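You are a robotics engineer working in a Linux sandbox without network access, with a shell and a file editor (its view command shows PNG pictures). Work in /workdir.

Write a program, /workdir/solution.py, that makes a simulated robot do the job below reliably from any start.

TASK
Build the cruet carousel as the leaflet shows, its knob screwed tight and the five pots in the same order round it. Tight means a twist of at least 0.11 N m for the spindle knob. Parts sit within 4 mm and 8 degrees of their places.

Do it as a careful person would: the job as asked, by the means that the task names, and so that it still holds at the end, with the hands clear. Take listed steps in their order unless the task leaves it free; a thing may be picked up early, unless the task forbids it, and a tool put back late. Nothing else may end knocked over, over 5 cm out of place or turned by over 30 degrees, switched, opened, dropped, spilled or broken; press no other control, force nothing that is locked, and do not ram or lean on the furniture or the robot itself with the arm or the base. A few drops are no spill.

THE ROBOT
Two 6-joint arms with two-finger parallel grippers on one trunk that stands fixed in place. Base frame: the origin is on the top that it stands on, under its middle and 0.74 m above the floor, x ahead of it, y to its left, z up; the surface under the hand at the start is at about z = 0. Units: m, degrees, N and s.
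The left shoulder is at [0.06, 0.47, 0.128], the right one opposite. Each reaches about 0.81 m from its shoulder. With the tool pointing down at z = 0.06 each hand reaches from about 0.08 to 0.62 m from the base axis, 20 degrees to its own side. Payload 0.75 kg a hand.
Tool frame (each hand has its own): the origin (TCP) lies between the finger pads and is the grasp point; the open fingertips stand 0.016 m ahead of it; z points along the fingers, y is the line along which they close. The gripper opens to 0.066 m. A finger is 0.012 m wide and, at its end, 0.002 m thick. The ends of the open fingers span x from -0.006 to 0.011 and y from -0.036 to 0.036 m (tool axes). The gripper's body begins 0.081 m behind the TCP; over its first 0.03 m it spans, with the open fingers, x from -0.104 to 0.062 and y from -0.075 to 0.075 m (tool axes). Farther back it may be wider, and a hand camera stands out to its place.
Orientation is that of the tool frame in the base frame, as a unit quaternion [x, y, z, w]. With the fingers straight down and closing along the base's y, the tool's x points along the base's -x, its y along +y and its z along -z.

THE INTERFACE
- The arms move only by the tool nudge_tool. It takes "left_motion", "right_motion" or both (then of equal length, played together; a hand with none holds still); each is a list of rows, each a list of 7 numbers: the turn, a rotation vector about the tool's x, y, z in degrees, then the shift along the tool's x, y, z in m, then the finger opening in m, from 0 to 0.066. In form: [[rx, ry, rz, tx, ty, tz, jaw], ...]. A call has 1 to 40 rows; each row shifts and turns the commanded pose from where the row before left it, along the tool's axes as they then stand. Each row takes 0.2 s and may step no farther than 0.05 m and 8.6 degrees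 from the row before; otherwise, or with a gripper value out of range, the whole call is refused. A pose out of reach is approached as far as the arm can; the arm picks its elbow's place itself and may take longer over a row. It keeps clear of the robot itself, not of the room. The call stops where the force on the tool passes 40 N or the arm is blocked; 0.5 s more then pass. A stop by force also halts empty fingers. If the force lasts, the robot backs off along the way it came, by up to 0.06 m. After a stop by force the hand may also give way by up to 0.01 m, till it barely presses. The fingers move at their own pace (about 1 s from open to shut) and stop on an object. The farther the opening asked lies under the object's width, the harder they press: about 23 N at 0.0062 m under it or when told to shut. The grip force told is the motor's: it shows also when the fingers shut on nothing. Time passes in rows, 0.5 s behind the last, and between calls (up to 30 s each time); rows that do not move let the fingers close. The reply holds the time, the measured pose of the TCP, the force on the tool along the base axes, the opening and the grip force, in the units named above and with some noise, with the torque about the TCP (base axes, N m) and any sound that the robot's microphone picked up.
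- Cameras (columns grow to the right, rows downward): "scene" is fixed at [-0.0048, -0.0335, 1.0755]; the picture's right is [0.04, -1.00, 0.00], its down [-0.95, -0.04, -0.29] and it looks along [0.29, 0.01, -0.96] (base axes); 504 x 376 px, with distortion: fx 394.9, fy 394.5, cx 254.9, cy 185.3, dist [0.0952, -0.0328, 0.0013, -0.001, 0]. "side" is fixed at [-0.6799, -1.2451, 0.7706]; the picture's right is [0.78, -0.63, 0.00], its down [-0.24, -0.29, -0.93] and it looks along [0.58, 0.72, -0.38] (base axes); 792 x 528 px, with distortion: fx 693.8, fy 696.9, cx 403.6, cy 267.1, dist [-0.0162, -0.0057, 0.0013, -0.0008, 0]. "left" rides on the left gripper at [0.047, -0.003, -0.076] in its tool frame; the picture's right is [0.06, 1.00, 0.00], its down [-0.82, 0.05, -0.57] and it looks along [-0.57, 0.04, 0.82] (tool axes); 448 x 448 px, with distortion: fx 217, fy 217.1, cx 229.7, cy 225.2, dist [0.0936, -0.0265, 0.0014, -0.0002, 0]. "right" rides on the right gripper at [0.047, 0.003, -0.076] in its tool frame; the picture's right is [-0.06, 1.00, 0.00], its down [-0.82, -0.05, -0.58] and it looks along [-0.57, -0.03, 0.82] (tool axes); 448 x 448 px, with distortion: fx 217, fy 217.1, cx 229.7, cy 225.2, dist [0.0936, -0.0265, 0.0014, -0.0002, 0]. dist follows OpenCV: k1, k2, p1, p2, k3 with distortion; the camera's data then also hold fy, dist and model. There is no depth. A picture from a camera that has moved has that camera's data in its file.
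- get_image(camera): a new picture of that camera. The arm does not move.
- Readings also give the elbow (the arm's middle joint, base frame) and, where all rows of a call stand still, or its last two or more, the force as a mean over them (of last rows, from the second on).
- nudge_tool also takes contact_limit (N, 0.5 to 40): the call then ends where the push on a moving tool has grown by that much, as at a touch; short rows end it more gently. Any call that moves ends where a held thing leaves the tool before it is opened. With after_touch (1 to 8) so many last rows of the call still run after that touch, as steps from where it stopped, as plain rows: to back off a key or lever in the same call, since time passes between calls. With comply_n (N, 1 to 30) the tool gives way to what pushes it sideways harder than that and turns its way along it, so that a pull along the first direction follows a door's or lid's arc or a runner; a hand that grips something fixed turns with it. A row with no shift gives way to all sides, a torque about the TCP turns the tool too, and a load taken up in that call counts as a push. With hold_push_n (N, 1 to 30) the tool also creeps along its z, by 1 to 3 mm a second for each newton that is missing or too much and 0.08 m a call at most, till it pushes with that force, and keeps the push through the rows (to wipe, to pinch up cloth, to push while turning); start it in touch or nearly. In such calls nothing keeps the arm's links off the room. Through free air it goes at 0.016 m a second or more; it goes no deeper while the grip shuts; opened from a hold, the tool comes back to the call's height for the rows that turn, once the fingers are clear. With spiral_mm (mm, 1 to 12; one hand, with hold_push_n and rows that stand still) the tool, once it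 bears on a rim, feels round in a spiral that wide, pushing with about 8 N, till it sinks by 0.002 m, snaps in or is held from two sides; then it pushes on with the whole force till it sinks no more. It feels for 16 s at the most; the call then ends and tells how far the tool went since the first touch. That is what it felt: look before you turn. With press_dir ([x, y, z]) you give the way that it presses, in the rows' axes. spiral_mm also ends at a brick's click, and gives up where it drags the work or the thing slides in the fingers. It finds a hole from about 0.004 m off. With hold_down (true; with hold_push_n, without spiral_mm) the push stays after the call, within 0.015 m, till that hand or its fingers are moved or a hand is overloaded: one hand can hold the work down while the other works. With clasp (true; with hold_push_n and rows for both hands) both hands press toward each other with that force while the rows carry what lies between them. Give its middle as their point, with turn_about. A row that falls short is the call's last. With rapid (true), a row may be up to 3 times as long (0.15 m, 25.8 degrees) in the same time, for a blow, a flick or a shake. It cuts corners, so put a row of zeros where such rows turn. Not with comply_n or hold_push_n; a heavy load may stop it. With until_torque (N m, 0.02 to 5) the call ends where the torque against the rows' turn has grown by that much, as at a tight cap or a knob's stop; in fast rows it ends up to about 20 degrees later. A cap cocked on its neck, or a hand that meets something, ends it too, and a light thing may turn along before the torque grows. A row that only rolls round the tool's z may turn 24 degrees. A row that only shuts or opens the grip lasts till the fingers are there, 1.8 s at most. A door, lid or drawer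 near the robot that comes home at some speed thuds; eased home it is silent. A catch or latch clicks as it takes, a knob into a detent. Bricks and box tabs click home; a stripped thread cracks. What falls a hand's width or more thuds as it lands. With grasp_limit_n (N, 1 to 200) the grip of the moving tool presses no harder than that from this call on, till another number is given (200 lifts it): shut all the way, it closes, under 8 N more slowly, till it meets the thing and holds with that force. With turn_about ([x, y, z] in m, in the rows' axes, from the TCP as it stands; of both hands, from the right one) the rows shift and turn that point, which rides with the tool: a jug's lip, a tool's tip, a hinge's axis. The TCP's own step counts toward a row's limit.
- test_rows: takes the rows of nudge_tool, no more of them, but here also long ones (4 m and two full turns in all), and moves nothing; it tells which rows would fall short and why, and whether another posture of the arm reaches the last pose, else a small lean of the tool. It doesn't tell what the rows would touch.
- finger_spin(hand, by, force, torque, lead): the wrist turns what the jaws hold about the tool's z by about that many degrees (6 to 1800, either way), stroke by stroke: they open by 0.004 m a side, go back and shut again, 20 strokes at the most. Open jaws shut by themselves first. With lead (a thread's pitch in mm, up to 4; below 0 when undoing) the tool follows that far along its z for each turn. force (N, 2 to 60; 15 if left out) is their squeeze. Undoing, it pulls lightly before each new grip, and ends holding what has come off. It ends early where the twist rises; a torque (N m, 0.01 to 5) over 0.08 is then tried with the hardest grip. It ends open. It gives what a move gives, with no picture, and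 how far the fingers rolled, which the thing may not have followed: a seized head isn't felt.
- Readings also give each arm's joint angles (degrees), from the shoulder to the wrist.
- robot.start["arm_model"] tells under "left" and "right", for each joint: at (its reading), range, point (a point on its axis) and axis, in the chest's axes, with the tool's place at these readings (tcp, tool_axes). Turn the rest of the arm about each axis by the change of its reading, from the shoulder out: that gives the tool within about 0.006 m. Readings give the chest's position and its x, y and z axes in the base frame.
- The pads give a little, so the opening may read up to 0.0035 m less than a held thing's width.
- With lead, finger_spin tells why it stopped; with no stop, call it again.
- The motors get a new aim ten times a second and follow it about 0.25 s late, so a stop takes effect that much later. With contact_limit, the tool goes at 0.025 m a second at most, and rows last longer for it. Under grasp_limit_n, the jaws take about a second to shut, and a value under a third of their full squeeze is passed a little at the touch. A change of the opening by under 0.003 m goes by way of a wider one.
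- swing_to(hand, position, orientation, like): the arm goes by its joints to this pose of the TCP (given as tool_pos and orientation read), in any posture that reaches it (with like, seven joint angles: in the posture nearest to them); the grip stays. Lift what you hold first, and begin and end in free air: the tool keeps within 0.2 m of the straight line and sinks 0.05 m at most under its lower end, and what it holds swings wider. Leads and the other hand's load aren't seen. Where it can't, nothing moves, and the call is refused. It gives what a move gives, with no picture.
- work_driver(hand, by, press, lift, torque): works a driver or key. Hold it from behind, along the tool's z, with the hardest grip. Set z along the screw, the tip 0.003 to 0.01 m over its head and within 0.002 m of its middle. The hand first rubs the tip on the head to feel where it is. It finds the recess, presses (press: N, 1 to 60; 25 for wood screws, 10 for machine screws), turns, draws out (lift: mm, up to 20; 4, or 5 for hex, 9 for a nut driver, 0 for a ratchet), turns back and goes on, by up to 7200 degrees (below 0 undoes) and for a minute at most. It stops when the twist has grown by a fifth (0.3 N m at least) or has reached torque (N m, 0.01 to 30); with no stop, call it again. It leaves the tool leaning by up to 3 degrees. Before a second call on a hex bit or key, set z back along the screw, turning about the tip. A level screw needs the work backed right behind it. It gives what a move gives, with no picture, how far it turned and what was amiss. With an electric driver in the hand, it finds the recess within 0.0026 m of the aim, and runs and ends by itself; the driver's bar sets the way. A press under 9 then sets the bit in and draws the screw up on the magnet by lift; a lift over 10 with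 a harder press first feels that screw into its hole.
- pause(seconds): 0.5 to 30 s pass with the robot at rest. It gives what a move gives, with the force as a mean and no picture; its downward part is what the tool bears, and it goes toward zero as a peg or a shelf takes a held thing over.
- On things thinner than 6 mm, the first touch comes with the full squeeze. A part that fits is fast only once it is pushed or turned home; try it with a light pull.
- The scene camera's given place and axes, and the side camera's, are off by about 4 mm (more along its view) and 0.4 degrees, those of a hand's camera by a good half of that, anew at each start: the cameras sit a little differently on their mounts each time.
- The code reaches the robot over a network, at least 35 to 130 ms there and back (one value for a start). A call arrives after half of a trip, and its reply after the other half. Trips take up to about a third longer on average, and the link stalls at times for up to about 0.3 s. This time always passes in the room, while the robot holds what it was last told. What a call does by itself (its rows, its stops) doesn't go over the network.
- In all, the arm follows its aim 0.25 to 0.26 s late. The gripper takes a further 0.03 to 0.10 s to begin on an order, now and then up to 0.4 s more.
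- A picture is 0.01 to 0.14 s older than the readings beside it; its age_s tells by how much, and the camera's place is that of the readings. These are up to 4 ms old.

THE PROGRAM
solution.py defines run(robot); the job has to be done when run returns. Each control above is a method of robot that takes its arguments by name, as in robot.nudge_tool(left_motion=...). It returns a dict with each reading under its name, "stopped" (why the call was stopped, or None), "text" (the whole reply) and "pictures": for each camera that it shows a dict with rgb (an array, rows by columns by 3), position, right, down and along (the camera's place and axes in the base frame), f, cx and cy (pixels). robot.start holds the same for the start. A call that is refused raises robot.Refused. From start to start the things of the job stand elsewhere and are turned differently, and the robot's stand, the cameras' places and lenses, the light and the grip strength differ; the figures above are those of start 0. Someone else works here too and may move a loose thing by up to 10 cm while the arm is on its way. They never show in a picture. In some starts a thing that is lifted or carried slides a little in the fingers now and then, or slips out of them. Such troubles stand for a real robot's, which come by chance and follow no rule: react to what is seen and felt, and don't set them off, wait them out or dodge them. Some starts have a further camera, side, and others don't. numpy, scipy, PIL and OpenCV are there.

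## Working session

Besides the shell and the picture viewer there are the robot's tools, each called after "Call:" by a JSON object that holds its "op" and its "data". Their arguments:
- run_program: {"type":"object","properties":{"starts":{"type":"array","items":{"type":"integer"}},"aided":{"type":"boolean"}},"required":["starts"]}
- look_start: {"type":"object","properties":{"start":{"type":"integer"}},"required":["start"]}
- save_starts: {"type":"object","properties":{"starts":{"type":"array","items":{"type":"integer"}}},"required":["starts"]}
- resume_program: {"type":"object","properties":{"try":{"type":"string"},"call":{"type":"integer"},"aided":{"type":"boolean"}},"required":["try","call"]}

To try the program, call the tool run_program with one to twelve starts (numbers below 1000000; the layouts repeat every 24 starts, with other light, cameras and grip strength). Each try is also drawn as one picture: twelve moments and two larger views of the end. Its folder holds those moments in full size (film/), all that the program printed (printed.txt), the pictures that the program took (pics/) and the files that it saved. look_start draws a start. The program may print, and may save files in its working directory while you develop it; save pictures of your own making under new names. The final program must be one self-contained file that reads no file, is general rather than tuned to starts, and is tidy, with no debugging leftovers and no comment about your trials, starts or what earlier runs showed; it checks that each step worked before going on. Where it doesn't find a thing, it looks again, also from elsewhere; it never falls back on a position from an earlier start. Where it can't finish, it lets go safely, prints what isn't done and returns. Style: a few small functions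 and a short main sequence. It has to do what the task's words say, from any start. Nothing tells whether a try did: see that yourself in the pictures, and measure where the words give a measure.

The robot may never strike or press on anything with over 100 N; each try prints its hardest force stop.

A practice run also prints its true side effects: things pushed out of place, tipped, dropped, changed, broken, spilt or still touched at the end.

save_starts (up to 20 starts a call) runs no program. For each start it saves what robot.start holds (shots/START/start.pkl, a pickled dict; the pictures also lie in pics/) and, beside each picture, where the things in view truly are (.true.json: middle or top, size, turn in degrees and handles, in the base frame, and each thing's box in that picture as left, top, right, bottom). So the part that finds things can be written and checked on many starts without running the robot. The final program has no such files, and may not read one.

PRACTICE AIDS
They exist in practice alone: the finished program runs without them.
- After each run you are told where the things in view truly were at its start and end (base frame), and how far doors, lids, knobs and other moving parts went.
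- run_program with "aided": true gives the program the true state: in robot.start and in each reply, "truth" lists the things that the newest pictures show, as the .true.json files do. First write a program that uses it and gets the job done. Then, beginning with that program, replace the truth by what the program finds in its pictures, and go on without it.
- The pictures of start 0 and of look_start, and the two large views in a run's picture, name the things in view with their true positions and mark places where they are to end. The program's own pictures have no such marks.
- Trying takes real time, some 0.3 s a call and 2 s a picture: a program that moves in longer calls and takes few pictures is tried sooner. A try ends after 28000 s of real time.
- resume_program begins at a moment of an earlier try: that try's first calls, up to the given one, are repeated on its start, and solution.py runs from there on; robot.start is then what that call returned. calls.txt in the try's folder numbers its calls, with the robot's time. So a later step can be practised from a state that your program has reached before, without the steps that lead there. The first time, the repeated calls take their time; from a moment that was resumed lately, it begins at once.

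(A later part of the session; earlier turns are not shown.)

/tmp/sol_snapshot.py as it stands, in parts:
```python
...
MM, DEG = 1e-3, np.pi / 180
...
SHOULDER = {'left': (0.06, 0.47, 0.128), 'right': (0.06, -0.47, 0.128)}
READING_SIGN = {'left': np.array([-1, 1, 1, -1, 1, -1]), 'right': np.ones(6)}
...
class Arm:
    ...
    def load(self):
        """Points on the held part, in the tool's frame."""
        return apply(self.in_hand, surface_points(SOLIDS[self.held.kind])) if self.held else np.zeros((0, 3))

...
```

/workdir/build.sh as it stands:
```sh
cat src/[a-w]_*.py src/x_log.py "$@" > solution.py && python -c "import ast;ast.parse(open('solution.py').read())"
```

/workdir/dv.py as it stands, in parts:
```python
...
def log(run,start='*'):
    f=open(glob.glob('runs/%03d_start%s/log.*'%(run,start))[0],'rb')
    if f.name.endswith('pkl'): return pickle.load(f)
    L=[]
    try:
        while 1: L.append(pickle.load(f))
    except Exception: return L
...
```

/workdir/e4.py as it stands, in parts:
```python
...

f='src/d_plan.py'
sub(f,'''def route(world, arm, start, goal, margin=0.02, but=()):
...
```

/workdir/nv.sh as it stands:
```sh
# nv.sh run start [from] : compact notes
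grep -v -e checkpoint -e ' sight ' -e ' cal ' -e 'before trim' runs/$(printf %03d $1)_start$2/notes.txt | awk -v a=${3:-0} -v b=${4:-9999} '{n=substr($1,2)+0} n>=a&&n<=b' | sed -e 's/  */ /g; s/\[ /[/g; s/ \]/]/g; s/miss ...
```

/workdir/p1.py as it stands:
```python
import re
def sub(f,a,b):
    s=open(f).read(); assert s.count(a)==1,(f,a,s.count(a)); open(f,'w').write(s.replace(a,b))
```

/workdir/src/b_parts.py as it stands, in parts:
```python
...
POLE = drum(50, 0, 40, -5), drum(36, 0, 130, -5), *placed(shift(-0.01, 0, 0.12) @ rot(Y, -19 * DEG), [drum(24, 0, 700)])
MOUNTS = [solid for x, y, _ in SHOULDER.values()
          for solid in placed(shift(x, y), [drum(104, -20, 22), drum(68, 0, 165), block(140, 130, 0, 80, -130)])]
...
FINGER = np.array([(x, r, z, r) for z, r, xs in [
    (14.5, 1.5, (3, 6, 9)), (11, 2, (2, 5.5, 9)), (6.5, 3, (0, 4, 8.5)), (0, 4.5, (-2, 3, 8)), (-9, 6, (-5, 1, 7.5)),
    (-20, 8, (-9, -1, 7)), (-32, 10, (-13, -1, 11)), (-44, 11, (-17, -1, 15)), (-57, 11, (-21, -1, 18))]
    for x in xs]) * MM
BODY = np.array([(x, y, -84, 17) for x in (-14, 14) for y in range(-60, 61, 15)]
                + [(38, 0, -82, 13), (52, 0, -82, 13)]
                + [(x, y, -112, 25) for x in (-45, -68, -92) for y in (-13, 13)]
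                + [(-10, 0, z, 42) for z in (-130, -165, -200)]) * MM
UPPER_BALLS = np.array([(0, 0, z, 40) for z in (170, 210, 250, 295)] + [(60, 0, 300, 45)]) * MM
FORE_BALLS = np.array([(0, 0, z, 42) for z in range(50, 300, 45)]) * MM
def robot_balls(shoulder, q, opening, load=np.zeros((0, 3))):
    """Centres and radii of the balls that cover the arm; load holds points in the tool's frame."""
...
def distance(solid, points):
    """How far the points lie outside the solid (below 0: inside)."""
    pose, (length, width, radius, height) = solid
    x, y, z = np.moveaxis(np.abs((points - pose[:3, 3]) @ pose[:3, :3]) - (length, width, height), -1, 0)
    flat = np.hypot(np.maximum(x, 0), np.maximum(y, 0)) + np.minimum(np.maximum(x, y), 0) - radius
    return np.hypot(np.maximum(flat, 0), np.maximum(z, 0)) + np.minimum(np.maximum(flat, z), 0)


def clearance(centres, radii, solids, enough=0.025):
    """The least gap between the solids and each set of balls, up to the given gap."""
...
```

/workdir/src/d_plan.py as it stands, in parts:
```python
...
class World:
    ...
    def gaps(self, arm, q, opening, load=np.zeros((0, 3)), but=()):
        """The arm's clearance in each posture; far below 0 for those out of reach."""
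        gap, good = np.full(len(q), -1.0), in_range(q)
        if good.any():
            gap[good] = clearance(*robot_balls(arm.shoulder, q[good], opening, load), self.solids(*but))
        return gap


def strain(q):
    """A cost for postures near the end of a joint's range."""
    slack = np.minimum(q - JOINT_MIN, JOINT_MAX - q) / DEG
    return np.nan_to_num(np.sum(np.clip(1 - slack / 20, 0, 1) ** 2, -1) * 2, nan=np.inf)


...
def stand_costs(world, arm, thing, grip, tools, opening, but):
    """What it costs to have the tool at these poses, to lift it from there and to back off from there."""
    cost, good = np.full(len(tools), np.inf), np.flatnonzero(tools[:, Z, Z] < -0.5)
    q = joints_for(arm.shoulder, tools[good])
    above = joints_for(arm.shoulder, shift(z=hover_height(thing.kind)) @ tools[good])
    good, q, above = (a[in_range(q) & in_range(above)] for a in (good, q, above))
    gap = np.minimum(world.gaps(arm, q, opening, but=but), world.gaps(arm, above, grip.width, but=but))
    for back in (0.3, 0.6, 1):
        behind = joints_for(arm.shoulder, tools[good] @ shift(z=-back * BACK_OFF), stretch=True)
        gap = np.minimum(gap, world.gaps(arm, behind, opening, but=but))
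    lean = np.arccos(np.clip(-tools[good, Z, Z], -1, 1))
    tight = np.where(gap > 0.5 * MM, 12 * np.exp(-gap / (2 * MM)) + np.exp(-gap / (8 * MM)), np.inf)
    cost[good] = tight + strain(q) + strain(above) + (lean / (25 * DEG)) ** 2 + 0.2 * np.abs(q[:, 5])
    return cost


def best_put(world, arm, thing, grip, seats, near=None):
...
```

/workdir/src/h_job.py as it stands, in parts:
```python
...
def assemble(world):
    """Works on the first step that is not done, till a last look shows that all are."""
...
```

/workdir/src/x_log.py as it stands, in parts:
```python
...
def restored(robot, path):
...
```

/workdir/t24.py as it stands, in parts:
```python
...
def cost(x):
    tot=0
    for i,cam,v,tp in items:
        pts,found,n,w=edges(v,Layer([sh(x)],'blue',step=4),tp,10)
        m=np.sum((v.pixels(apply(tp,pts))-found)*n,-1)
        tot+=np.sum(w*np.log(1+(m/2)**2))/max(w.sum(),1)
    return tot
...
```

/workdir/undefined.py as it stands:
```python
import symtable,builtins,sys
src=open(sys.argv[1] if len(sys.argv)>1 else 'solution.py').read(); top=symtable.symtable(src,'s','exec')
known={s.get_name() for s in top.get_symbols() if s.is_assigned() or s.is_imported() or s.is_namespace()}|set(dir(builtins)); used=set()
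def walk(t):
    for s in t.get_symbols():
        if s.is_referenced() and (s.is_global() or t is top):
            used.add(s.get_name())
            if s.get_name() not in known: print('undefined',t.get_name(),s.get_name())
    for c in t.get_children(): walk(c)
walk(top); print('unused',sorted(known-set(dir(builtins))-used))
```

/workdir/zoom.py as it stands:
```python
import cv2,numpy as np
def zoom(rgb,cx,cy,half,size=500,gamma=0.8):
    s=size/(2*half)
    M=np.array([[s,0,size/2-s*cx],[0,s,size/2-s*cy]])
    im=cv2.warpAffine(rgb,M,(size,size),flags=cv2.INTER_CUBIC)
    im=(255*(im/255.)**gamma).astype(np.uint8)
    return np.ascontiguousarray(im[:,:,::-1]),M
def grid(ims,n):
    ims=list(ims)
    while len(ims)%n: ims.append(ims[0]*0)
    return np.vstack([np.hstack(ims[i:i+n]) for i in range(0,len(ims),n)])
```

```bash
cd /workdir; cat > t55.py <<'EOF'
from dv import *
solids=list(POLE)+MOUNTS
names=['pole0','pole1','pole2','L0','L1','L2','R0','R1','R2']
rows=[]
for d in sorted(glob.glob('runs/025_start*')):
  run,st=int(d[5:8]),d.split('start')[1]; L=log(run,st)
  for e in L:
    if e['name']!='nudge_tool' or 'arms' not in e: continue
    s=[s for s in e['arms'] if s+'_motion' in e['kw']][0]; r=e['r']
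    q=np.array(r[s+'_joint angles'])[[0,1,3,4,5,6]]*READING_SIGN[s]*DEG
    c,rad=robot_balls(SHOULDER[s],q[None],r[s+'_grip_width']); c,rad=c[0,len(UPPER_BALLS):],rad[len(UPPER_BALLS):]
    g=[(distance(so,c)-rad) for so in solids]; k=int(np.argmin([x.min() for x in g])); i=int(g[k].argmin())
    stop="robot's body" in r['text']
    if g[k].min()<0.035 or stop: rows.append((round(g[k].min()/MM,1),names[k],i,st,e['n'],s,'STOP' if stop else '',np.round(c[i]/MM).tolist()))
for r in sorted(rows): 
    if r[6] or r[0]<22: print(*r)
print(len(rows),len(FORE_BALLS),len(FINGER),len(BODY))
EOF
python t55.py; ls lop*
```

```text
-0.9 pole1 69 46 170 right  [13.0, -49.0, 126.0]
-0.9 pole1 69 46 171 right STOP [13.0, -49.0, 125.0]
0.7 pole1 69 46 89 right STOP [15.0, -50.0, 119.0]
1.2 pole1 69 46 88 right  [15.0, -50.0, 124.0]
3.9 pole1 77 49 214 right  [41.0, 33.0, 126.0]
5.8 pole1 60 51 125 left  [40.0, -23.0, 148.0]
6.3 pole1 60 39 373 right  [36.0, -43.0, 129.0]
6.6 pole1 84 43 143 left  [61.0, -14.0, 125.0]
6.8 pole1 77 49 215 right  [44.0, 34.0, 102.0]
7.0 pole1 84 43 142 left  [61.0, -14.0, 126.0]
7.1 pole1 77 49 216 right  [44.0, 34.0, 98.0]
7.5 pole1 84 49 137 left  [9.0, -63.0, 146.0]
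7.6 pole1 84 49 138 left  [9.0, -63.0, 146.0]
9.4 pole1 84 32 127 left  [57.0, 33.0, 131.0]
9.5 pole1 60 49 134 left  [46.0, -16.0, 150.0]
9.9 pole1 60 43 101 right  [54.0, -21.0, 92.0]
10.0 pole1 60 43 100 right  [54.0, -21.0, 92.0]
10.1 pole1 84 32 128 left  [58.0, 33.0, 131.0]
10.2 pole1 60 43 99 right  [55.0, -21.0, 113.0]
10.4 pole1 59 46 86 right  [39.0, -37.0, 129.0]
10.4 pole1 85 51 138 right  [44.0, 51.0, 136.0]
10.4 pole1 85 51 139 right  [45.0, 51.0, 135.0]
10.5 pole1 84 39 603 left  [59.0, 1.0, 152.0]
10.6 pole1 68 43 131 left  [46.0, 22.0, 150.0]
11.0 pole1 59 46 168 right  [39.0, -38.0, 128.0]
11.2 L1 77 35 194 left STOP [150.0, 444.0, 176.0]
11.2 pole1 60 51 129 left  [59.0, 9.0, 114.0]
11.4 L0 35 51 207 left  [72.0, 354.0, 17.0]
11.5 pole1 60 51 130 left  [59.0, 9.0, 114.0]
11.7 pole1 69 43 76 right  [60.0, -2.0, 105.0]
11.8 pole1 69 43 97 right  [52.0, -28.0, 140.0]
12.1 pole1 84 39 602 left  [59.0, 1.0, 154.0]
12.2 pole1 60 51 127 left  [58.0, 9.0, 138.0]
12.7 pole1 69 43 75 right  [61.0, -4.0, 106.0]
12.9 pole1 60 39 398 left  [39.0, -49.0, 102.0]
12.9 pole2 68 39 320 left  [18.0, 36.0, 161.0]
13.0 pole1 60 43 102 right  [45.0, -38.0, 143.0]
13.2 R1 85 32 367 right  [20.0, -372.0, 149.0]
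13.3 pole1 68 36 226 right  [61.0, -6.0, 127.0]
13.4 pole1 60 51 128 left  [59.0, 10.0, 139.0]
13.5 R1 85 32 366 right  [20.0, -371.0, 150.0]
14.0 pole1 60 36 88 left  [61.0, 14.0, 118.0]
14.1 pole1 68 39 327 left  [52.0, 35.0, 126.0]
14.1 pole1 77 49 212 right  [41.0, 29.0, 155.0]
14.2 pole1 68 39 326 left  [52.0, 35.0, 127.0]
14.3 pole1 84 32 100 left  [45.0, -43.0, 155.0]
14.4 L1 77 35 162 left STOP [158.0, 458.0, 169.0]
14.4 pole1 84 43 141 left  [63.0, -14.0, 151.0]
14.6 pole1 60 39 397 left  [40.0, -50.0, 107.0]
15.1 L0 35 51 208 left  [78.0, 351.0, 17.0]
15.1 L1 77 35 188 left STOP [159.0, 458.0, 167.0]
15.3 pole1 69 35 255 left  [48.0, -43.0, 110.0]
15.4 pole1 68 49 146 right  [30.0, -59.0, 99.0]
15.4 pole1 84 32 99 left  [45.0, -43.0, 157.0]
15.5 pole0 53 46 182 right  [49.0, -50.0, 51.0]
15.5 pole1 68 49 147 right  [30.0, -59.0, 98.0]
15.5 pole1 69 35 256 left  [49.0, -43.0, 110.0]
15.7 pole1 60 39 396 left  [41.0, -51.0, 130.0]
15.8 pole1 60 36 87 left  [62.0, 14.0, 118.0]
16.1 R1 85 32 365 right  [24.0, -368.0, 173.0]
16.3 pole1 84 32 126 left  [55.0, 35.0, 155.0]
16.3 pole1 85 43 134 left  [8.0, 72.0, 148.0]
16.6 pole1 85 43 135 left  [9.0, 72.0, 148.0]
16.7 pole1 60 36 83 left  [47.0, -14.0, 159.0]
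16.7 pole1 69 35 254 left  [49.0, -43.0, 134.0]
17.0 pole1 68 49 145 right  [33.0, -59.0, 121.0]
17.5 pole1 68 39 325 left  [52.0, 36.0, 143.0]
17.8 pole2 69 33 726 right  [-74.0, -57.0, 266.0]
17.9 pole1 60 39 375 right  [50.0, -45.0, 115.0]
17.9 pole2 84 32 323 left  [19.0, -8.0, 239.0]
18.0 pole1 68 39 324 left  [53.0, 37.0, 143.0]
18.1 pole1 60 39 377 right  [51.0, -44.0, 104.0]
18.1 pole1 60 39 378 right  [51.0, -44.0, 104.0]
18.1 pole1 79 46 183 right  [61.0, -10.0, 108.0]
18.3 L0 35 39 619 left  [54.0, 348.0, 31.0]
18.3 pole1 69 36 239 left  [66.0, 1.0, 108.0]
18.4 L0 35 51 159 left STOP [69.0, 348.0, 30.0]
18.4 pole1 69 36 238 left  [66.0, 0.0, 111.0]
18.5 pole1 60 39 376 right  [51.0, -45.0, 115.0]
18.9 L0 35 34 373 left  [58.0, 346.0, 27.0]
18.9 pole1 69 36 237 left  [66.0, -1.0, 137.0]
19.0 L0 35 51 170 left STOP [70.0, 349.0, 33.0]
19.0 pole1 60 36 86 left  [63.0, 16.0, 141.0]
19.1 L0 17 35 135 left  [95.0, 347.0, 18.0]
19.2 pole1 68 39 322 left  [54.0, 35.0, 146.0]
19.4 pole1 79 46 181 right  [62.0, -14.0, 130.0]
19.5 pole1 68 39 323 left  [54.0, 36.0, 145.0]
19.5 pole1 69 43 74 right  [67.0, -9.0, 126.0]
19.6 pole1 60 36 85 left  [64.0, 14.0, 141.0]
19.8 L0 35 51 179 left STOP [70.0, 350.0, 35.0]
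19.8 L0 35 51 198 left STOP [70.0, 349.0, 35.0]
20.1 pole1 85 51 137 right  [42.0, 51.0, 161.0]
20.5 L0 35 39 618 left  [43.0, 347.0, 31.0]
20.9 L0 17 35 136 left  [89.0, 344.0, 18.0]
20.9 L0 35 34 372 left  [46.0, 345.0, 28.0]
20.9 R1 84 32 353 right  [115.0, -374.0, 181.0]
21.5 R1 84 32 357 right STOP [117.0, -372.0, 176.0]
21.8 pole2 84 49 136 left  [7.0, -63.0, 169.0]
23.4 L1 79 51 187 left STOP [93.0, 371.0, 151.0]
203 6 27 29ls: cannot access 'lop*': No such file or directory
```

```bash
cd /workdir; cat > e1.py <<'EOF'
from p1 import sub
sub('src/d_plan.py', """    cost[good] = tight + strain(q) + strain(above) + (lean / (25 * DEG)) ** 2 + 0.2 * np.abs(q[:, 5])
    if len(good):
        cost[good] -= 600 * clearance(*robot_balls(SHOULDER[arm.side], q - arm.errors[:6], opening), GUARDED, 0.002) - 1.2
""", """    intrusion = -clearance(*robot_balls(SHOULDER[arm.side], q - arm.errors[:6], opening), GUARDED, enough=0.0)
    cost[good] = tight + 600 * intrusion + strain(q) + strain(above) + (lean / (25 * DEG)) ** 2 + 0.2 * np.abs(q[:, 5])
""")
sub('src/d_plan.py', """    gap = np.minimum(world.gaps(arm, q, opening, but=but), world.gaps(arm, above""", """    if not len(good):
        return cost
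    gap = np.minimum(world.gaps(arm, q, opening, but=but), world.gaps(arm, above""")
EOF
python e1.py; cat > m7.py <<'EOF'
RESUME = '/workdir/runs/025_start35/ckpt_264_knob.pkl'
PROBE = True
def run(robot):
    global STEPS
    try:
        world = restored(robot, RESUME)
        STEPS = STEPS[:3]
        try: assemble(world)
        except Failed as e: print('FAILED', e); traceback.print_exc()
    except Exception: traceback.print_exc()
EOF
sh build.sh m7.py; python undefined.py; ls runs/025_start35/ | grep -i knob; ls runs/025_start39/ | grep -i knob;  sh nv.sh 25 35 236 330
```

```text
unused ['LOG', '_', 'fork', 'learn_errors', 'run', 'stand_clear', 'survey', 'true_pose']
ckpt_248_knob.pkl
ckpt_264_knob.pkl
ckpt_365_knob.pkl
ckpt_379_knob.pkl
ckpt_386_knob.pkl
ckpt_406_knob.pkl
ckpt_542_knob.pkl
#237 pick error [-0.22 -0.1 -0.15][0.17 -0.68 0.65]
#238 width 0.0314
#240 held platter 0.6653 496 [0.04 0.1 0.19][-0.16 0.22 0.21]
#241 hover error [-0.6 0.28 0.24][-0.88 0.18 -3.14]
#242 touch [-0.37 0.1 0.19][1.07 -1.99 45.63]
#243 end [3.43 -0.89 -3.34][3.24 4.09 -4.79]
#248 refit platter 0.8307 579 [-0.48 0.04 -22.71][1.05 0.73 -1.14]
#251 choice knob left 0.8122 0.03 0.01438 True
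#253 pick change [-0.05 -0.03 2.18][-0.38 -0.19 -0.29]
#255 pick error [-0.22 -0.01 0.26][0.26 -0.57 2.43]
#256 width 0.028
#258 held knob 0.5324 [0.87 1.45 0.][0.22 0.51 0.08]
#258 refit platter 0.9159 523 [0.13 0.14 -0.82][-0.33 -0.55 0.09]
#259 hover error [0.42 0.11 -0.02][-0.11 0.36 -2.54]
#260 put error [-0.03 0.1 0.01][-0.18 -0.18 2.05]
#264 refit platter 0.9455 550 [0.39 0.13 -0.02][0.21 -0.48 -1.07]
#264 seated knob 0.7166 [0.66 0.88 -2.63][-1.73 0.99 -0.19] 1.101
#266 refit platter 0.9244 622 [0.39 0.23 0.02][-0.55 -0.28 -0.16]
#266 knob 0.7241 [0.52 -0.34 2.79][-0.44 1.18 0.06]
#268 pick error [-0. -0.14 -0.19][0.03 0.34 0.52]
#272 stroke 144.7 0.05812 0.0269 [-1.13 4.16 22.16] 0
#277 stroke 144.2 0.002834 0.0261 [-1.23 5.09 19.37] 289.6
#284 stroke 144.2 0.03984 0.0266 [-9.17 9.62 20.97] 578.6
#289 stroke 144 0.03833 0.0267 [-10.77 10.33 21.11] 867.6
#294 stroke 144.2 0.05022 0.0263 [-14.54 11.22 18.88] 1156
#301 STOPPED nudge_tool stopped in row 22 (left hand): the torque grew by the amount asked; the commanded pose is now the measured one
#301 stroke 58.58 -0.0107 0.0276 [-34.01 10.62 22.76] 1445
#308 twist 0.03992 [0.03, 0.14, 0.13, 0.15, 0.16, 0.2, 0.21]
#312 stroke -144.8 -0.124 0.0269 [-30.9 13.13 21.31] 1665
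#316 twist 0.03992 [-0.08, -0.02, 0.02, 0.0]
#325 stroke 144.3 0.06192 0.0288 [-37.73 17.57 22.83] 1675
#330 stroke 144.5 0.0554 0.0267 [-39.52 19.87 17.61] 1964
```

Call:
{"op": "resume_program", "data": {"try": "025_start35", "call": 264, "aided": true}}

```text
start 35: the program ran to its end; ended at 910 s after 147 calls; force stops 0; side effects: none; picture: runs/026_start35/film.png
truly, at the start (base frame, m): cruet stand base middle [0.329, 0.019, 0.051], turned -9.0 degrees; roller middle [0.203, 0.416, 0.017], turned -118.0 degrees; roller middle [0.54, 0.355, 0.012], turned -66.0 degrees; roller middle [0.432, 0.323, 0.017], turned -170.0 degrees; roller middle [0.532, 0.275, 0.012], turned 61.0 degrees; roller middle [0.078, 0.327, 0.012], turned 118.0 degrees; roller middle [0.113, 0.278, 0.012], turned 175.0 degrees; cruet platter middle [0.361, -0.275, 0.028], turned -90.0 degrees; soy cruet middle [0.458, 0.46, 0.043], turned 143.0 degrees; vinegar cruet middle [0.262, 0.34, 0.048], turned -16.0 degrees; salt shaker middle [0.426, 0.374, 0.037], turned 2.0 degrees; pepper shaker middle [0.35, 0.384, 0.037], turned 52.0 degrees; chilli pot middle [0.339, 0.213, 0.028], turned -142.0 degrees; chilli pot lid middle [0.134, -0.286, 0.016], turned 123.0 degrees; spindle knob middle [0.104, -0.041, 0.014], turned 145.0 degrees; roller tray middle [0.321, 0.295, 0.013], turned -90.0 degrees
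truly, at the end (base frame, m): cruet stand base middle [0.323, 0.016, 0.051], turned -21.0 degrees; roller middle [0.311, 0.089, 0.032], turned 100.0 degrees; roller middle [0.382, 0.065, 0.043], turned 39.0 degrees; roller middle [0.335, -0.058, 0.032], turned -81.0 degrees; roller middle [0.253, 0.042, 0.032], turned 159.0 degrees; roller middle [0.392, -0.01, 0.032], turned -21.0 degrees; cruet platter middle [0.323, 0.016, 0.074], turned -64.0 degrees; soy cruet middle [0.458, 0.46, 0.043], turned 143.0 degrees; vinegar cruet middle [0.262, 0.339, 0.048], turned -16.0 degrees; salt shaker middle [0.426, 0.374, 0.037], turned 2.0 degrees; pepper shaker middle [0.35, 0.384, 0.037], turned 52.0 degrees; chilli pot middle [0.339, 0.213, 0.028], turned -142.0 degrees; chilli pot lid middle [0.134, -0.286, 0.016], turned 123.0 degrees; spindle knob middle [0.323, 0.016, 0.111], turned -44.0 degrees; cruet carousel leaflet middle [0.604, 0.007, 0.133], turned -87.0 degrees; roller tray middle [0.321, 0.295, 0.013], turned -90.0 degrees
  return _methods._mean(a, axis=axis, dtype=dtype,
  ret = ret.dtype.type(ret / rcount)
FAILED the left arm has no view of the place
Traceback (most recent call last):
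  File "solution.py", line 2189, in run
    try: assemble(world)
         ~~~~~~~~^^^^^^^
  File "solution.py", line 2102, in assemble
    return check_seats(world, world.arms[0], POTS[:-1] + ('lid',))
  File "solution.py", line 1778, in check_seats
    view = look_at(world, arm, np.mean([thing.seat.pose[:3, 3] for thing in things], 0) + 0.01 * UP, 0.27)
  File "solution.py", line 1549, in look_at
    travel(world, arm, viewpoint(world, arm, place, range_, arm.q if near is None else near, slant))
                       ~~~~~~~~~^^^^^^^^^^^^^^^^^^^^^^^^^^^^^^^^^^^^^^^^^^^^^^^^^^^^^^^^^^^^^^^^^^^
  File "solution.py", line 710, in viewpoint
    raise Failed(f'the {arm.side} arm has no view of the place')
<run_path>.Failed: the left arm has no view of the place
```

```bash
cd /workdir; sh nv.sh 26 35 | head -90; cat > t56.py <<'EOF'
from dv import *
L=log(int(sys.argv[1]),sys.argv[2])
last=None
for e in L:
    t=e['r'].get('truth') or []; t=t['things'] if isinstance(t,dict) else t
    s=sorted(round(x['centre'][2],3) for x in t if x['name'] in('roller','cruet platter') and x['centre'][2]>0.029)
    if s!=last and e['name']=='get_image': print(e['n'],s); last=s
EOF
python t56.py 25 35 | tail -12; python t56.py 26 35 | head -3; ls lop*
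```

```text
#266 refit platter 0.922 641 [2.32 -1. -0.63][-1.08 0.64 8.28]
#266 knob 0.6111 [0.16 0.35 -0.06][-1.72 -0.82 -0.09]
#268 pick error [0.06 0.03 -0.01][-1.48 0.55 0.81]
#271 knob 0.6875 [-1.02 -0.59 0.24][1.04 -0.67 0.45]
#272 centred [-0.46 -0.3 0.73][0.28 0.77 -0.79]
#274 probe 0.381 in tool [-1.85 -0.02 1.77] w 0.0258
#275 stroke 144.3 0.03044 0.0258 [2.1 0.2 21.12] 0
#276 probe 0.3349 in tool [-4.5 -0.54 3.17] w 0.0258
#279 knob 0.6314 [-0.99 -1.02 -3.76][0.32 0.31 0.54]
#281 centred [-0.82 -0.52 0.21][0.35 -0.04 1.35]
#283 probe 0.424 in tool [-2.31 0.09 4.17] w 0.0263
#284 stroke 144.9 0.0394 0.0262 [1.66 -1.12 24.38] 289.1
#285 probe 0.3672 in tool [-3.12 2.66 5.78] w 0.0262
#288 knob 0.553 [-1.16 -0.55 3.58][-0.25 1.02 0.33]
#291 centred [-1. -0.58 0.68][0.33 -0.84 1.83]
#293 probe 0.4182 in tool [-0.94 -0.01 4.2] w 0.0267
#294 stroke 144.6 -0.001014 0.0267 [1.24 -1.05 24.02] 578.9
#295 probe 0.39 in tool [-1.06 0.53 5.18] w 0.0267
#298 knob 0.5747 [-1.58 -0.26 4.08][0. 0.16 0.64]
#300 centred [-0.85 -0.54 0.22][-0.01 -0.09 2.96]
#302 probe 0.4245 in tool [-1.6 -0.01 5.79] w 0.0268
#303 stroke 144.8 0.03237 0.0268 [1.7 -1.91 25.08] 868.2
#304 probe 0.3885 in tool [-1.62 0.03 6.39] w 0.0268
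#307 knob 0.5498 [-1.96 -0.16 -5.28][0.24 0.15 0.61]
#312 centred [-0.21 -0.37 -0.42][-0.43 0.67 1.24]
#314 probe 0.4124 in tool [0.14 0.31 3.55] w 0.0264
#315 STOPPED nudge_tool stopped in row 4 (left hand): the torque grew by the amount asked; the commanded pose is now the measured one
#315 stroke -123.9 -0.3694 0.0263 [2.12 -0.15 22.32] 1158
#316 probe 0.4305 in tool [0.65 0.03 3.2] w 0.0263
#320 twist 0.03237 [0.01, 0.03, -0.0, -0.0]
#324 knob 0.5731 [-1.81 -0.57 -4.06][-1.1 -0.19 0.71]
#325 centred [-0.74 -0.57 0.36][-0.13 -0.37 0.25]
#327 probe 0.433 in tool [-1.39 0.3 2.99] w 0.0263
#328 STOPPED nudge_tool stopped in row 3 (left hand): the torque grew by the amount asked; the commanded pose is now the measured one
#328 stroke -136.4 -0.02111 0.0261 [2.08 -1.87 21.27] 1185
#329 probe 0.4136 in tool [-0.84 0.11 2.12] w 0.0261
#333 twist 0.03237 [-0.0, -0.03, -0.03, 0.02]
#337 knob 0.5136 [-1.66 -0.25 -5.19][-0.17 -0.46 0.64]
#337 centred [-0.92 -0.68 0.][0.14 -0.11 -0.22]
#339 probe 0.4269 in tool [-0.48 0.04 2.19] w 0.026
#340 STOPPED nudge_tool stopped in row 3 (left hand): the torque grew by the amount asked; the commanded pose is now the measured one
#340 stroke -135.5 -0.3798 0.0264 [0.98 -0.82 20.83] 1203
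#341 probe 0.4399 in tool [0.12 -0.32 1.69] w 0.0264
#345 twist 0.03237 [-0.03, 0.02, 0.01, 0.01]
#349 knob 0.5306 [-1.73 -0.22 -6.15][-1.24 -0.36 0.7]
#350 centred [-1.37 -0.59 0.53][0.66 -0.63 -2.06]
#352 probe 0.3957 in tool [-1.42 -0.08 0.61] w 0.0255
#353 STOPPED nudge_tool stopped in row 3 (left hand): the torque grew by the amount asked; the commanded pose is now the measured one
#353 stroke -132.2 -0.342 0.0256 [1.2 -2.08 19.15] 1220
#354 probe 0.4129 in tool [-0.53 0.22 -0.35] w 0.0256
#358 twist 0.03237 [-0.01, -0.02, 0.03, -0.0]
#362 knob 0.4712 [-0.96 -0.2 -4.67][-1.19 -0.09 0.5]
#362 centred [-1.11 -0.69 0.][-0.16 -0.27 -3.55]
#364 probe 0.4079 in tool [0.51 -0.02 0.69] w 0.0257
#365 STOPPED nudge_tool stopped in row 3 (left hand): the torque grew by the amount asked; the commanded pose is now the measured one
#365 stroke -135 -0.3692 0.0257 [2.75 -1.24 19.2] 1240
#366 probe 0.3844 in tool [-0.4 0.23 0.16] w 0.0257
#370 twist 0.03237 [0.02, -0.0, 0.05, -0.02]
#374 knob 0.5521 [-1.68 -0.12 -6.81][-0.17 -0.04 0.89]
#374 centred [-1.08 -0.78 -0.][0.45 0.84 -2.94]
#376 probe 0.4233 in tool [0.7 0.2 1.36] w 0.0256
#377 STOPPED nudge_tool stopped in row 3 (left hand): the torque grew by the amount asked; the commanded pose is now the measured one
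#377 stroke -136.8 -0.05994 0.0256 [1.94 0.27 19.26] 1258
#378 probe 0.4205 in tool [2.34 0.29 0.14] w 0.0256
#382 twist 0.03237 [0.03, -0.0, -0.01, -0.0]
#386 knob 0.532 [-1.71 -0.22 -3.81][-1.45 -0.56 0.71]
#388 centred [-1.56 -0.83 0.21][0.57 0.62 -2.34]
#390 probe 0.4349 in tool [0.16 0.11 0.47] w 0.0261
#391 STOPPED nudge_tool stopped in row 3 (left hand): the torque grew by the amount asked; the commanded pose is now the measured one
#391 stroke -135 -0.2663 0.0256 [1.89 -0.98 18.71] 1275
#392 probe 0.4252 in tool [0.42 -0.06 -0.44] w 0.0256
#396 twist 0.03237 [0.21, 0.23, 0.2, 0.18]
#400 knob 0.4834 [-2.25 0.27 -6.2][-0.3 -0.51 0.76]
#401 centred [-1.53 -1.14 0.01][-0.03 0.53 -3.09]
#403 probe 0.4239 in tool [0.5 -0.04 -0.42] w 0.0258
#403 stroke -144.9 -0.01411 0.0258 [1.89 -0.5 18.8] 1292
#404 probe 0.4462 in tool [0.61 -0.1 -0.58] w 0.0258
#408 twist 0.03237 [0.23, 0.21, 0.25, 0.22]
#411 TROUBLE the left arm has no view of the place
#411 TROUBLE the left arm has no view of the place
#411 TROUBLE the left arm has no view of the place
#411 TROUBLE the left arm has no view of the place
#411 TROUBLE the left arm has no view of the place
#411 TROUBLE the left arm has no view of the place
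#411 TROUBLE the left arm has no view of the place
#411 TROUBLE the left arm has no view of the place
#411 TROUBLE the left arm has no view of the place
#411 TROUBLE the left arm has no view of the place
#411 TROUBLE the left arm has no view of the place
#411 TROUBLE the left arm has no view of the place
138 [0.032, 0.032, 0.07]
144 [0.032, 0.032, 0.032]
153 [0.032, 0.032, 0.032, 0.067]
159 [0.032, 0.032, 0.032, 0.032]
177 [0.032, 0.032, 0.032, 0.032, 0.071]
183 [0.032, 0.032, 0.032, 0.032, 0.032]
206 [0.032, 0.032, 0.032, 0.032, 0.032, 0.047]
213 [0.032, 0.032, 0.032, 0.032, 0.032]
222 [0.032, 0.032, 0.032, 0.032, 0.032, 0.07]
228 [0.032, 0.032, 0.032, 0.032, 0.032, 0.032]
240 [0.032, 0.032, 0.032, 0.032, 0.032, 0.032, 0.146]
248 [0.032, 0.032, 0.032, 0.032, 0.032, 0.032, 0.067]
266 [0.032, 0.032, 0.032, 0.032, 0.032, 0.044, 0.075]
307 [0.032, 0.032, 0.032, 0.032, 0.032, 0.043, 0.074]
324 [0.032, 0.032, 0.032, 0.032, 0.032, 0.043, 0.075]
lop0.pkl
lop1.pkl
```

```bash
cd /workdir; cat t42.py; python t42.py 26 35 264 412 | cut -c1-200 | awk 'NR<4 || (NR>44 && NR<80) || NR>118'
```

```text
from dv import *
run,st,a,b=map(int,sys.argv[1:5])
L=log(run,st); last=None
for e,nx in zip(L,L[1:]):
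    if not a<=e['n']<=b or e['name']=='get_image': continue
    t=e['r'].get('truth') or []; t=t['things'] if isinstance(t,dict) else t
    k=[x for x in t if 'knob' in x['name']]; bs=[x for x in t if 'base' in x['name']]
    kw=e['kw']; side='left' if 'left_motion' in kw else 'right' if 'right_motion' in kw else kw.get('hand',kw.get('camera'))
    m=np.array(kw.get(side+'_motion',[[0]*7])); r=e['r']; A=nx['arms'][side]
    T=tool_at(SHOULDER[side]+A['errors'][14:],true_joints(A['read'],A['errors']))
    print(e['n'],e['name'][:1],'rz %4.0f'%m[:,2].sum(),'w %.1f'%(r[side+'_grip_width']*1e3),'tool',np.round(T[:3,3]*1e3,1),'lean',np.round(T[:2,2]/DEG,1),'F',np.round(r[side+'_ft_force']).astype(int),'| knob',np.round(np.array(k[0]['centre'])*1e3).astype(int) if k else '',k and k[0]['yaw'],[x['yaw'] for x in bs],'q',np.round(A['read'][1:3]/DEG,1),'aim-read',np.round((A['aim']-A['read'])[:5]/DEG,1))
265 n rz    4 w 50.0 tool [329.5   9.6 176.5] lean [-0.7 -0.1] F [-10  17  -8] | knob [328  18 112] 149.0 [-9.0] q [38.6 41.9] aim-read [-0.  -1.1  0.2  0.4 -0.3]
267 n rz   -0 w 50.0 tool [327.   13.3 144.6] lean [-0.6 -0.2] F [ 12 -18   4] | knob [328  18 112] 149.0 [-9.0] q [36.  52.5] aim-read [-0.  -3.2  0.7  0.7 -0.7]
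268 n rz   -1 w 50.0 tool [327.5  14.6 119.2] lean [-0.   0.1] F [0 2 2] | knob [328  18 112] 149.0 [-9.0] q [35.8 57.7] aim-read [-0.  -2.1  0.2  0.  -0.1]
326 n rz    0 w 26.3 tool [329.3  14.2 119. ] lean [ 0.6 -0.8] F [1 1 0] | knob [328  18 112] 53.0 [-9.0] q [35.2 58.9] aim-read [-0.1 -2.  -0.2 -0.1 -0.1]
328 n rz  290 w 26.1 tool [329.6  13.9 118.5] lean [ 0.7 -0.9] F [ 1 -2  3] | knob [328  17 112] 51.0 [-10.0] q [35.2 59.1] aim-read [0. 0. 0. 0. 0.]
330 n rz    2 w 26.1 tool [329.6  13.9 118.6] lean [ 0.7 -0.9] F [  6 -10   7] | knob [328  17 112] 50.0 [-10.0] q [35.2 59.1] aim-read [-0.  0.  0.  0. -0.]
331 n rz    2 w 26.1 tool [329.5  13.9 118.6] lean [ 0.7 -0.9] F [  5 -10   6] | knob [328  18 112] 47.0 [-10.0] q [35.2 59.1] aim-read [ 0.  0. -0.  0. -0.]
332 n rz    2 w 26.1 tool [329.5  14.  118.6] lean [ 0.7 -0.9] F [  5 -10   6] | knob [328  18 112] 45.0 [-10.0] q [35.1 59.1] aim-read [ 0.   0.  -0.1  0.   0. ]
333 n rz    2 w 26.1 tool [329.4  14.  118.7] lean [ 0.7 -0.9] F [ 6 -9  6] | knob [328  18 112] 42.0 [-10.0] q [35.1 59.1] aim-read [ 0.   0.1 -0.1  0.   0. ]
334 n rz    0 w 46.5 tool [329.4  13.9 118.6] lean [ 0.7 -1. ] F [ 3 -3  2] | knob [327  17 112] 42.0 [-10.0] q [35.1 59.1] aim-read [-0.  -2.1  0.2  0.  -0.1]
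335 s rz    0 w 46.5 tool [329.3  14.1 118.2] lean [ 0.7 -0.9] F [  7 -12   3] | knob [327  17 112] 42.0 [-10.0] q [35.1 59.2] aim-read [-0.  -2.1  0.1  0.  -0.1]
336 n rz  -18 w 46.5 tool [329.2  14.2 118.2] lean [ 0.7 -0.9] F [ 2 -3  0] | knob [327  17 112] 42.0 [-10.0] q [35.1 59.3] aim-read [ 0.  -2.   0.1  0.  -0.1]
338 n rz    0 w 26.0 tool [329.1  14.3 118.3] lean [ 0.7 -0.9] F [  6 -10   2] | knob [327  17 112] 42.0 [-10.0] q [35.  59.3] aim-read [ 0.  -2.   0.   0.  -0.1]
340 n rz  290 w 26.4 tool [328.4  14.5 118. ] lean [ 0.5 -0.9] F [0 2 1] | knob [326  17 111] 34.0 [-13.0] q [35.  59.4] aim-read [0. 0. 0. 0. 0.]
342 n rz    2 w 26.4 tool [328.5  14.4 118.3] lean [ 0.6 -1. ] F [0 0 1] | knob [327  17 112] 33.0 [-13.0] q [35.  59.4] aim-read [-0.  0.  0. -0.  0.]
343 n rz    2 w 26.4 tool [328.5  14.3 118.4] lean [ 0.6 -1. ] F [-2  4  0] | knob [327  17 112] 31.0 [-13.0] q [35.  59.4] aim-read [-0.  0.  0. -0.  0.]
344 n rz    2 w 26.4 tool [328.6  14.2 118.5] lean [ 0.6 -1. ] F [-2  3  0] | knob [326  17 112] 29.0 [-13.0] q [35.  59.3] aim-read [-0.  -0.   0.1 -0.  -0. ]
345 n rz    2 w 26.4 tool [328.5  14.2 118.5] lean [ 0.6 -1. ] F [0 0 0] | knob [326  17 112] 26.0 [-13.0] q [35.  59.3] aim-read [ 0.   0.   0.1  0.  -0. ]
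346 n rz    0 w 46.2 tool [328.6  14.2 118.5] lean [ 0.6 -1. ] F [0 0 1] | knob [326  17 112] 26.0 [-13.0] q [35.  59.3] aim-read [-0.  -2.1  0.2  0.  -0.1]
347 s rz    0 w 46.2 tool [328.1  14.8 116.7] lean [ 0.5 -0.8] F [  8 -14   3] | knob [326  17 112] 26.0 [-13.0] q [35.  59.7] aim-read [ 0.  -2.1 -0.1  0.   0. ]
348 n rz  -18 w 46.2 tool [327.8  15.6 116.1] lean [ 0.4 -0.7] F [ 2 -4 -2] | knob [326  17 112] 26.0 [-13.0] q [34.9 59.9] aim-read [-0.  -2.  -0.4  0.   0. ]
350 n rz    0 w 46.2 tool [328.5  13.3 116.3] lean [ 0.6 -1.4] F [  5 -10   1] | knob [326  17 112] 26.0 [-13.0] q [34.9 59.9] aim-read [-0.3 -2.  -0.4  0.2  0. ]
351 n rz    0 w 25.5 tool [328.4  13.2 116.7] lean [ 0.9 -1.3] F [ 1 -1  0] | knob [327  17 112] 26.0 [-13.0] q [34.9 59.9] aim-read [-0.1 -2.  -0.4 -0.2  0. ]
353 n rz  290 w 25.6 tool [327.3  12.9 116.4] lean [ 0.7 -1.2] F [ 2 -4  3] | knob [325  17 111] 15.0 [-18.0] q [34.9 59.9] aim-read [0. 0. 0. 0. 0.]
355 n rz    2 w 25.6 tool [327.5  12.8 116.5] lean [ 0.8 -1.3] F [ 6 -9  6] | knob [326  16 112] 15.0 [-18.0] q [34.9 60. ] aim-read [-0.   0.  -0.  -0.   0.1]
356 n rz    2 w 25.6 tool [327.4  12.8 116.6] lean [ 0.8 -1.3] F [ 5 -9  6] | knob [326  17 112] 13.0 [-18.0] q [34.8 60. ] aim-read [ 0.   0.1 -0.1 -0.   0.1]
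357 n rz    2 w 25.6 tool [327.3  12.8 116.7] lean [ 0.8 -1.3] F [ 3 -5  4] | knob [325  17 112] 10.0 [-18.0] q [34.8 60. ] aim-read [ 0.   0.1 -0.1 -0.   0.1]
358 n rz    2 w 25.6 tool [327.3  12.8 116.7] lean [ 0.8 -1.3] F [ 3 -7  5] | knob [325  17 112] 8.0 [-18.0] q [34.8 60. ] aim-read [ 0.   0.1 -0.1 -0.   0.1]
359 n rz    0 w 45.7 tool [327.2  12.8 116.7] lean [ 0.8 -1.3] F [ 2 -3  2] | knob [325  16 112] 8.0 [-18.0] q [34.8 60.1] aim-read [-0.  -2.1  0.2  0.  -0.1]
360 s rz    0 w 45.7 tool [326.6  13.5 114.8] lean [ 0.7 -1.1] F [  9 -14   3] | knob [325  16 112] 8.0 [-18.0] q [34.8 60.4] aim-read [ 0.  -2.1 -0.2  0.   0. ]
361 n rz  -20 w 45.7 tool [326.5  13.6 114.8] lean [ 0.7 -1.1] F [ 2 -5 -1] | knob [325  16 112] 8.0 [-18.0] q [34.8 60.4] aim-read [ 0.  -2.1 -0.1  0.  -0.1]
363 n rz    0 w 25.7 tool [327.4  14.2 116.8] lean [ 0.7 -1.2] F [ 4 -6  0] | knob [326  16 112] 8.0 [-18.0] q [34.7 60.2] aim-read [-0.1 -2.   0.   0.  -0.3]
365 n rz  290 w 25.7 tool [327.7  13.6 116.4] lean [ 0.9 -1.3] F [1 0 0] | knob [325  17 111] 0.0 [-18.0] q [34.7 60.3] aim-read [0. 0. 0. 0. 0.]
367 n rz    2 w 25.7 tool [327.5  13.9 116.7] lean [ 0.9 -1.2] F [  7 -10   6] | knob [325  17 112] 0.0 [-18.0] q [34.7 60.3] aim-read [ 0.   0.   0.   0.  -0.1]
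368 n rz    2 w 25.7 tool [327.5  13.9 116.7] lean [ 0.9 -1.2] F [ 4 -8  4] | knob [325  17 112] -3.0 [-18.0] q [34.7 60.3] aim-read [ 0.   0.   0.   0.  -0.1]
369 n rz    2 w 25.7 tool [327.6  13.9 116.8] lean [ 0.9 -1.2] F [1 0 1] | knob [325  17 112] -5.0 [-18.0] q [34.6 60.3] aim-read [-0.   0.   0.  -0.  -0.1]
370 n rz    2 w 25.7 tool [327.6  13.9 116.9] lean [ 0.9 -1.3] F [-1  3  0] | knob [325  17 112] -8.0 [-18.0] q [34.6 60.3] aim-read [-0.   0.   0.  -0.  -0.1]
371 n rz    0 w 45.5 tool [327.6  13.9 116.9] lean [ 0.9 -1.3] F [ 0  0 -1] | knob [325  17 112] -8.0 [-18.0] q [34.6 60.3] aim-read [-0.  -2.1  0.2  0.  -0.1]
```

```bash
cd /workdir; cat > t57.py <<'EOF'
import pickle,numpy as np
R=pickle.load(open('lop0.pkl','rb'))+pickle.load(open('lop1.pkl','rb'))
print(len(R))
for kind in sorted({r[2] for r in R}):
    T=[r for r in R if r[2]==kind and r[7]<0.035]; F=[r for r in R if r[2]==kind and r[7]>=0.035]
    ratio=np.array([r[4]/r[3] for r in T]); sc=np.array([r[3] for r in T])
    print(kind,len(T),'ratio pct',np.percentile(ratio,[50,90,97,100]).round(2),'score pct',np.percentile(sc,[0,3,10,50]).round(2),'false',len(F))
    for r in F: print('    F',r[0],r[1],'sc %.2f ratio %.2f'%(r[3],r[4]/r[3]),r[5],'range %.2f d %.3f zz %.1f'%r[6:9])
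EOF
python t57.py | head -90
```

```text
769
chilli 61 ratio pct [0.05 0.09 0.12 0.15] score pct [0.56 0.58 0.69 0.85] false 0
knob 56 ratio pct [0.04 0.11 0.16 0.31] score pct [0.61 0.65 0.68 0.79] false 0
lid 56 ratio pct [0.05 0.12 0.14 0.18] score pct [0.58 0.6  0.63 0.81] false 6
    F 41 43 sc 0.58 ratio 0.02 False range 0.43 d 0.536 zz 1.0
    F 46 229 sc 0.62 ratio 0.42 False range 0.43 d 0.771 zz 1.0
    F 39 312 sc 0.58 ratio 0.17 False range 0.33 d 0.375 zz 1.0
    F 49 178 sc 0.56 ratio 0.08 False range 0.21 d 0.636 zz 1.0
    F 62 353 sc 0.67 ratio 0.30 False range 0.26 d 0.540 zz 1.0
    F 62 393 sc 0.69 ratio 0.31 False range 0.26 d 0.538 zz 1.0
pepper 49 ratio pct [0.08 0.19 0.22 0.28] score pct [0.47 0.49 0.54 0.64] false 0
roller 296 ratio pct [0.16 0.33 0.51 1.46] score pct [0.33 0.35 0.39 0.5 ] false 18
    F 34 34 sc 0.52 ratio 0.16 False range 0.31 d 0.116 zz 0.7
    F 46 178 sc 0.35 ratio 1.19 False range 0.38 d 0.130 zz 0.7
    F 46 357 sc 0.38 ratio 0.95 False range 0.16 d 0.079 zz 0.0
    F 35 30 sc 0.56 ratio 0.01 False range 0.42 d 0.109 zz 0.7
    F 35 30 sc 0.52 ratio 0.26 False range 0.36 d 0.093 zz 0.7
    F 35 76 sc 0.43 ratio 0.28 True range 0.31 d 0.090 zz 0.7
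    F 35 84 sc 0.39 ratio 0.29 False range 0.33 d 0.282 zz -0.0
    F 35 133 sc 0.39 ratio 0.75 False range 0.34 d 0.181 zz 0.7
    F 39 47 sc 0.47 ratio 0.88 False range 0.44 d 0.153 zz 0.7
    F 39 60 sc 0.42 ratio 0.09 False range 0.32 d 0.115 zz 0.7
    F 39 72 sc 0.45 ratio 0.91 True range 0.35 d 0.207 zz 0.7
    F 39 72 sc 0.37 ratio 0.91 False range 0.36 d 0.144 zz 0.7
    F 39 83 sc 0.34 ratio 0.89 False range 0.22 d 0.118 zz 0.0
    F 39 149 sc 0.41 ratio 0.93 True range 0.19 d 0.204 zz 0.0
    F 39 149 sc 0.33 ratio 1.02 False range 0.19 d 0.242 zz 0.0
    F 43 52 sc 0.37 ratio 1.27 False range 0.45 d 0.318 zz 0.7
    F 43 127 sc 0.39 ratio 0.71 False range 0.25 d 0.044 zz -0.0
    F 43 252 sc 0.34 ratio 0.65 False range 0.42 d 0.047 zz 0.7
salt 55 ratio pct [0.09 0.15 0.19 0.29] score pct [0.51 0.55 0.59 0.73] false 0
soy 89 ratio pct [0.08 0.14 0.19 0.25] score pct [0.46 0.48 0.56 0.72] false 0
vinegar 83 ratio pct [0.1  0.15 0.19 0.21] score pct [0.51 0.55 0.59 0.73] false 0
```

```bash
cd /workdir; grep -h "refit platter" runs/025_start*/notes.txt | sed 's/.*platter //; s/\[/ /g; s/\]/ /g' | awk '$1>0.5{z=$8; b=(z<0?-int(-z+0.5):int(z+0.5)); h[b]++} END{for(x in h) print x,h[x]}' | sort -n | tr '\n' ';'; echo; for s in 32 33 34 35 36 39 41 43 46 49 51 62; do grep -A3 " end " runs/025_start$s/notes.txt | grep "refit platter" | sed 's/  */ /g'; done
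```

```text
-3 1;-2 5;-1 59;0 90;1 16;2 2;
#193 refit platter 0.9385 585 [-0.46 0.03 30.36][-0.79 0.68 -1.07]
#220 refit platter 0.9271 590 [-0.51 0.26 15.31][ 1.41 0.46 -0.89]
#209 refit platter 0.9316 585 [-0.5 0.24 8.91][-0.77 -1.09 -0.67]
#248 refit platter 0.8307 579 [ -0.48 0.04 -22.71][ 1.05 0.73 -1.14]
#218 refit platter 0.8912 570 [-0.52 0.26 4.47][ 0.9 -1.43 -1.2 ]
#365 refit platter 0.8537 581 [-0.46 0.19 -3.39][ 0.29 1.23 -1.02]
#174 refit platter 0.9003 572 [-0.43 0.31 4.41][-0.32 1.33 -0.92]
#209 refit platter 0.9354 588 [-0.54 0.22 14.17][-1.02 0.41 -0.91]
#296 refit platter 0.8467 574 [-0.61 0.31 10.19][ 1.34 0.19 -0.64]
#259 refit platter 0.9413 579 [-0.42 0.35 8.13][-1.37 -2.23 -0.98]
```

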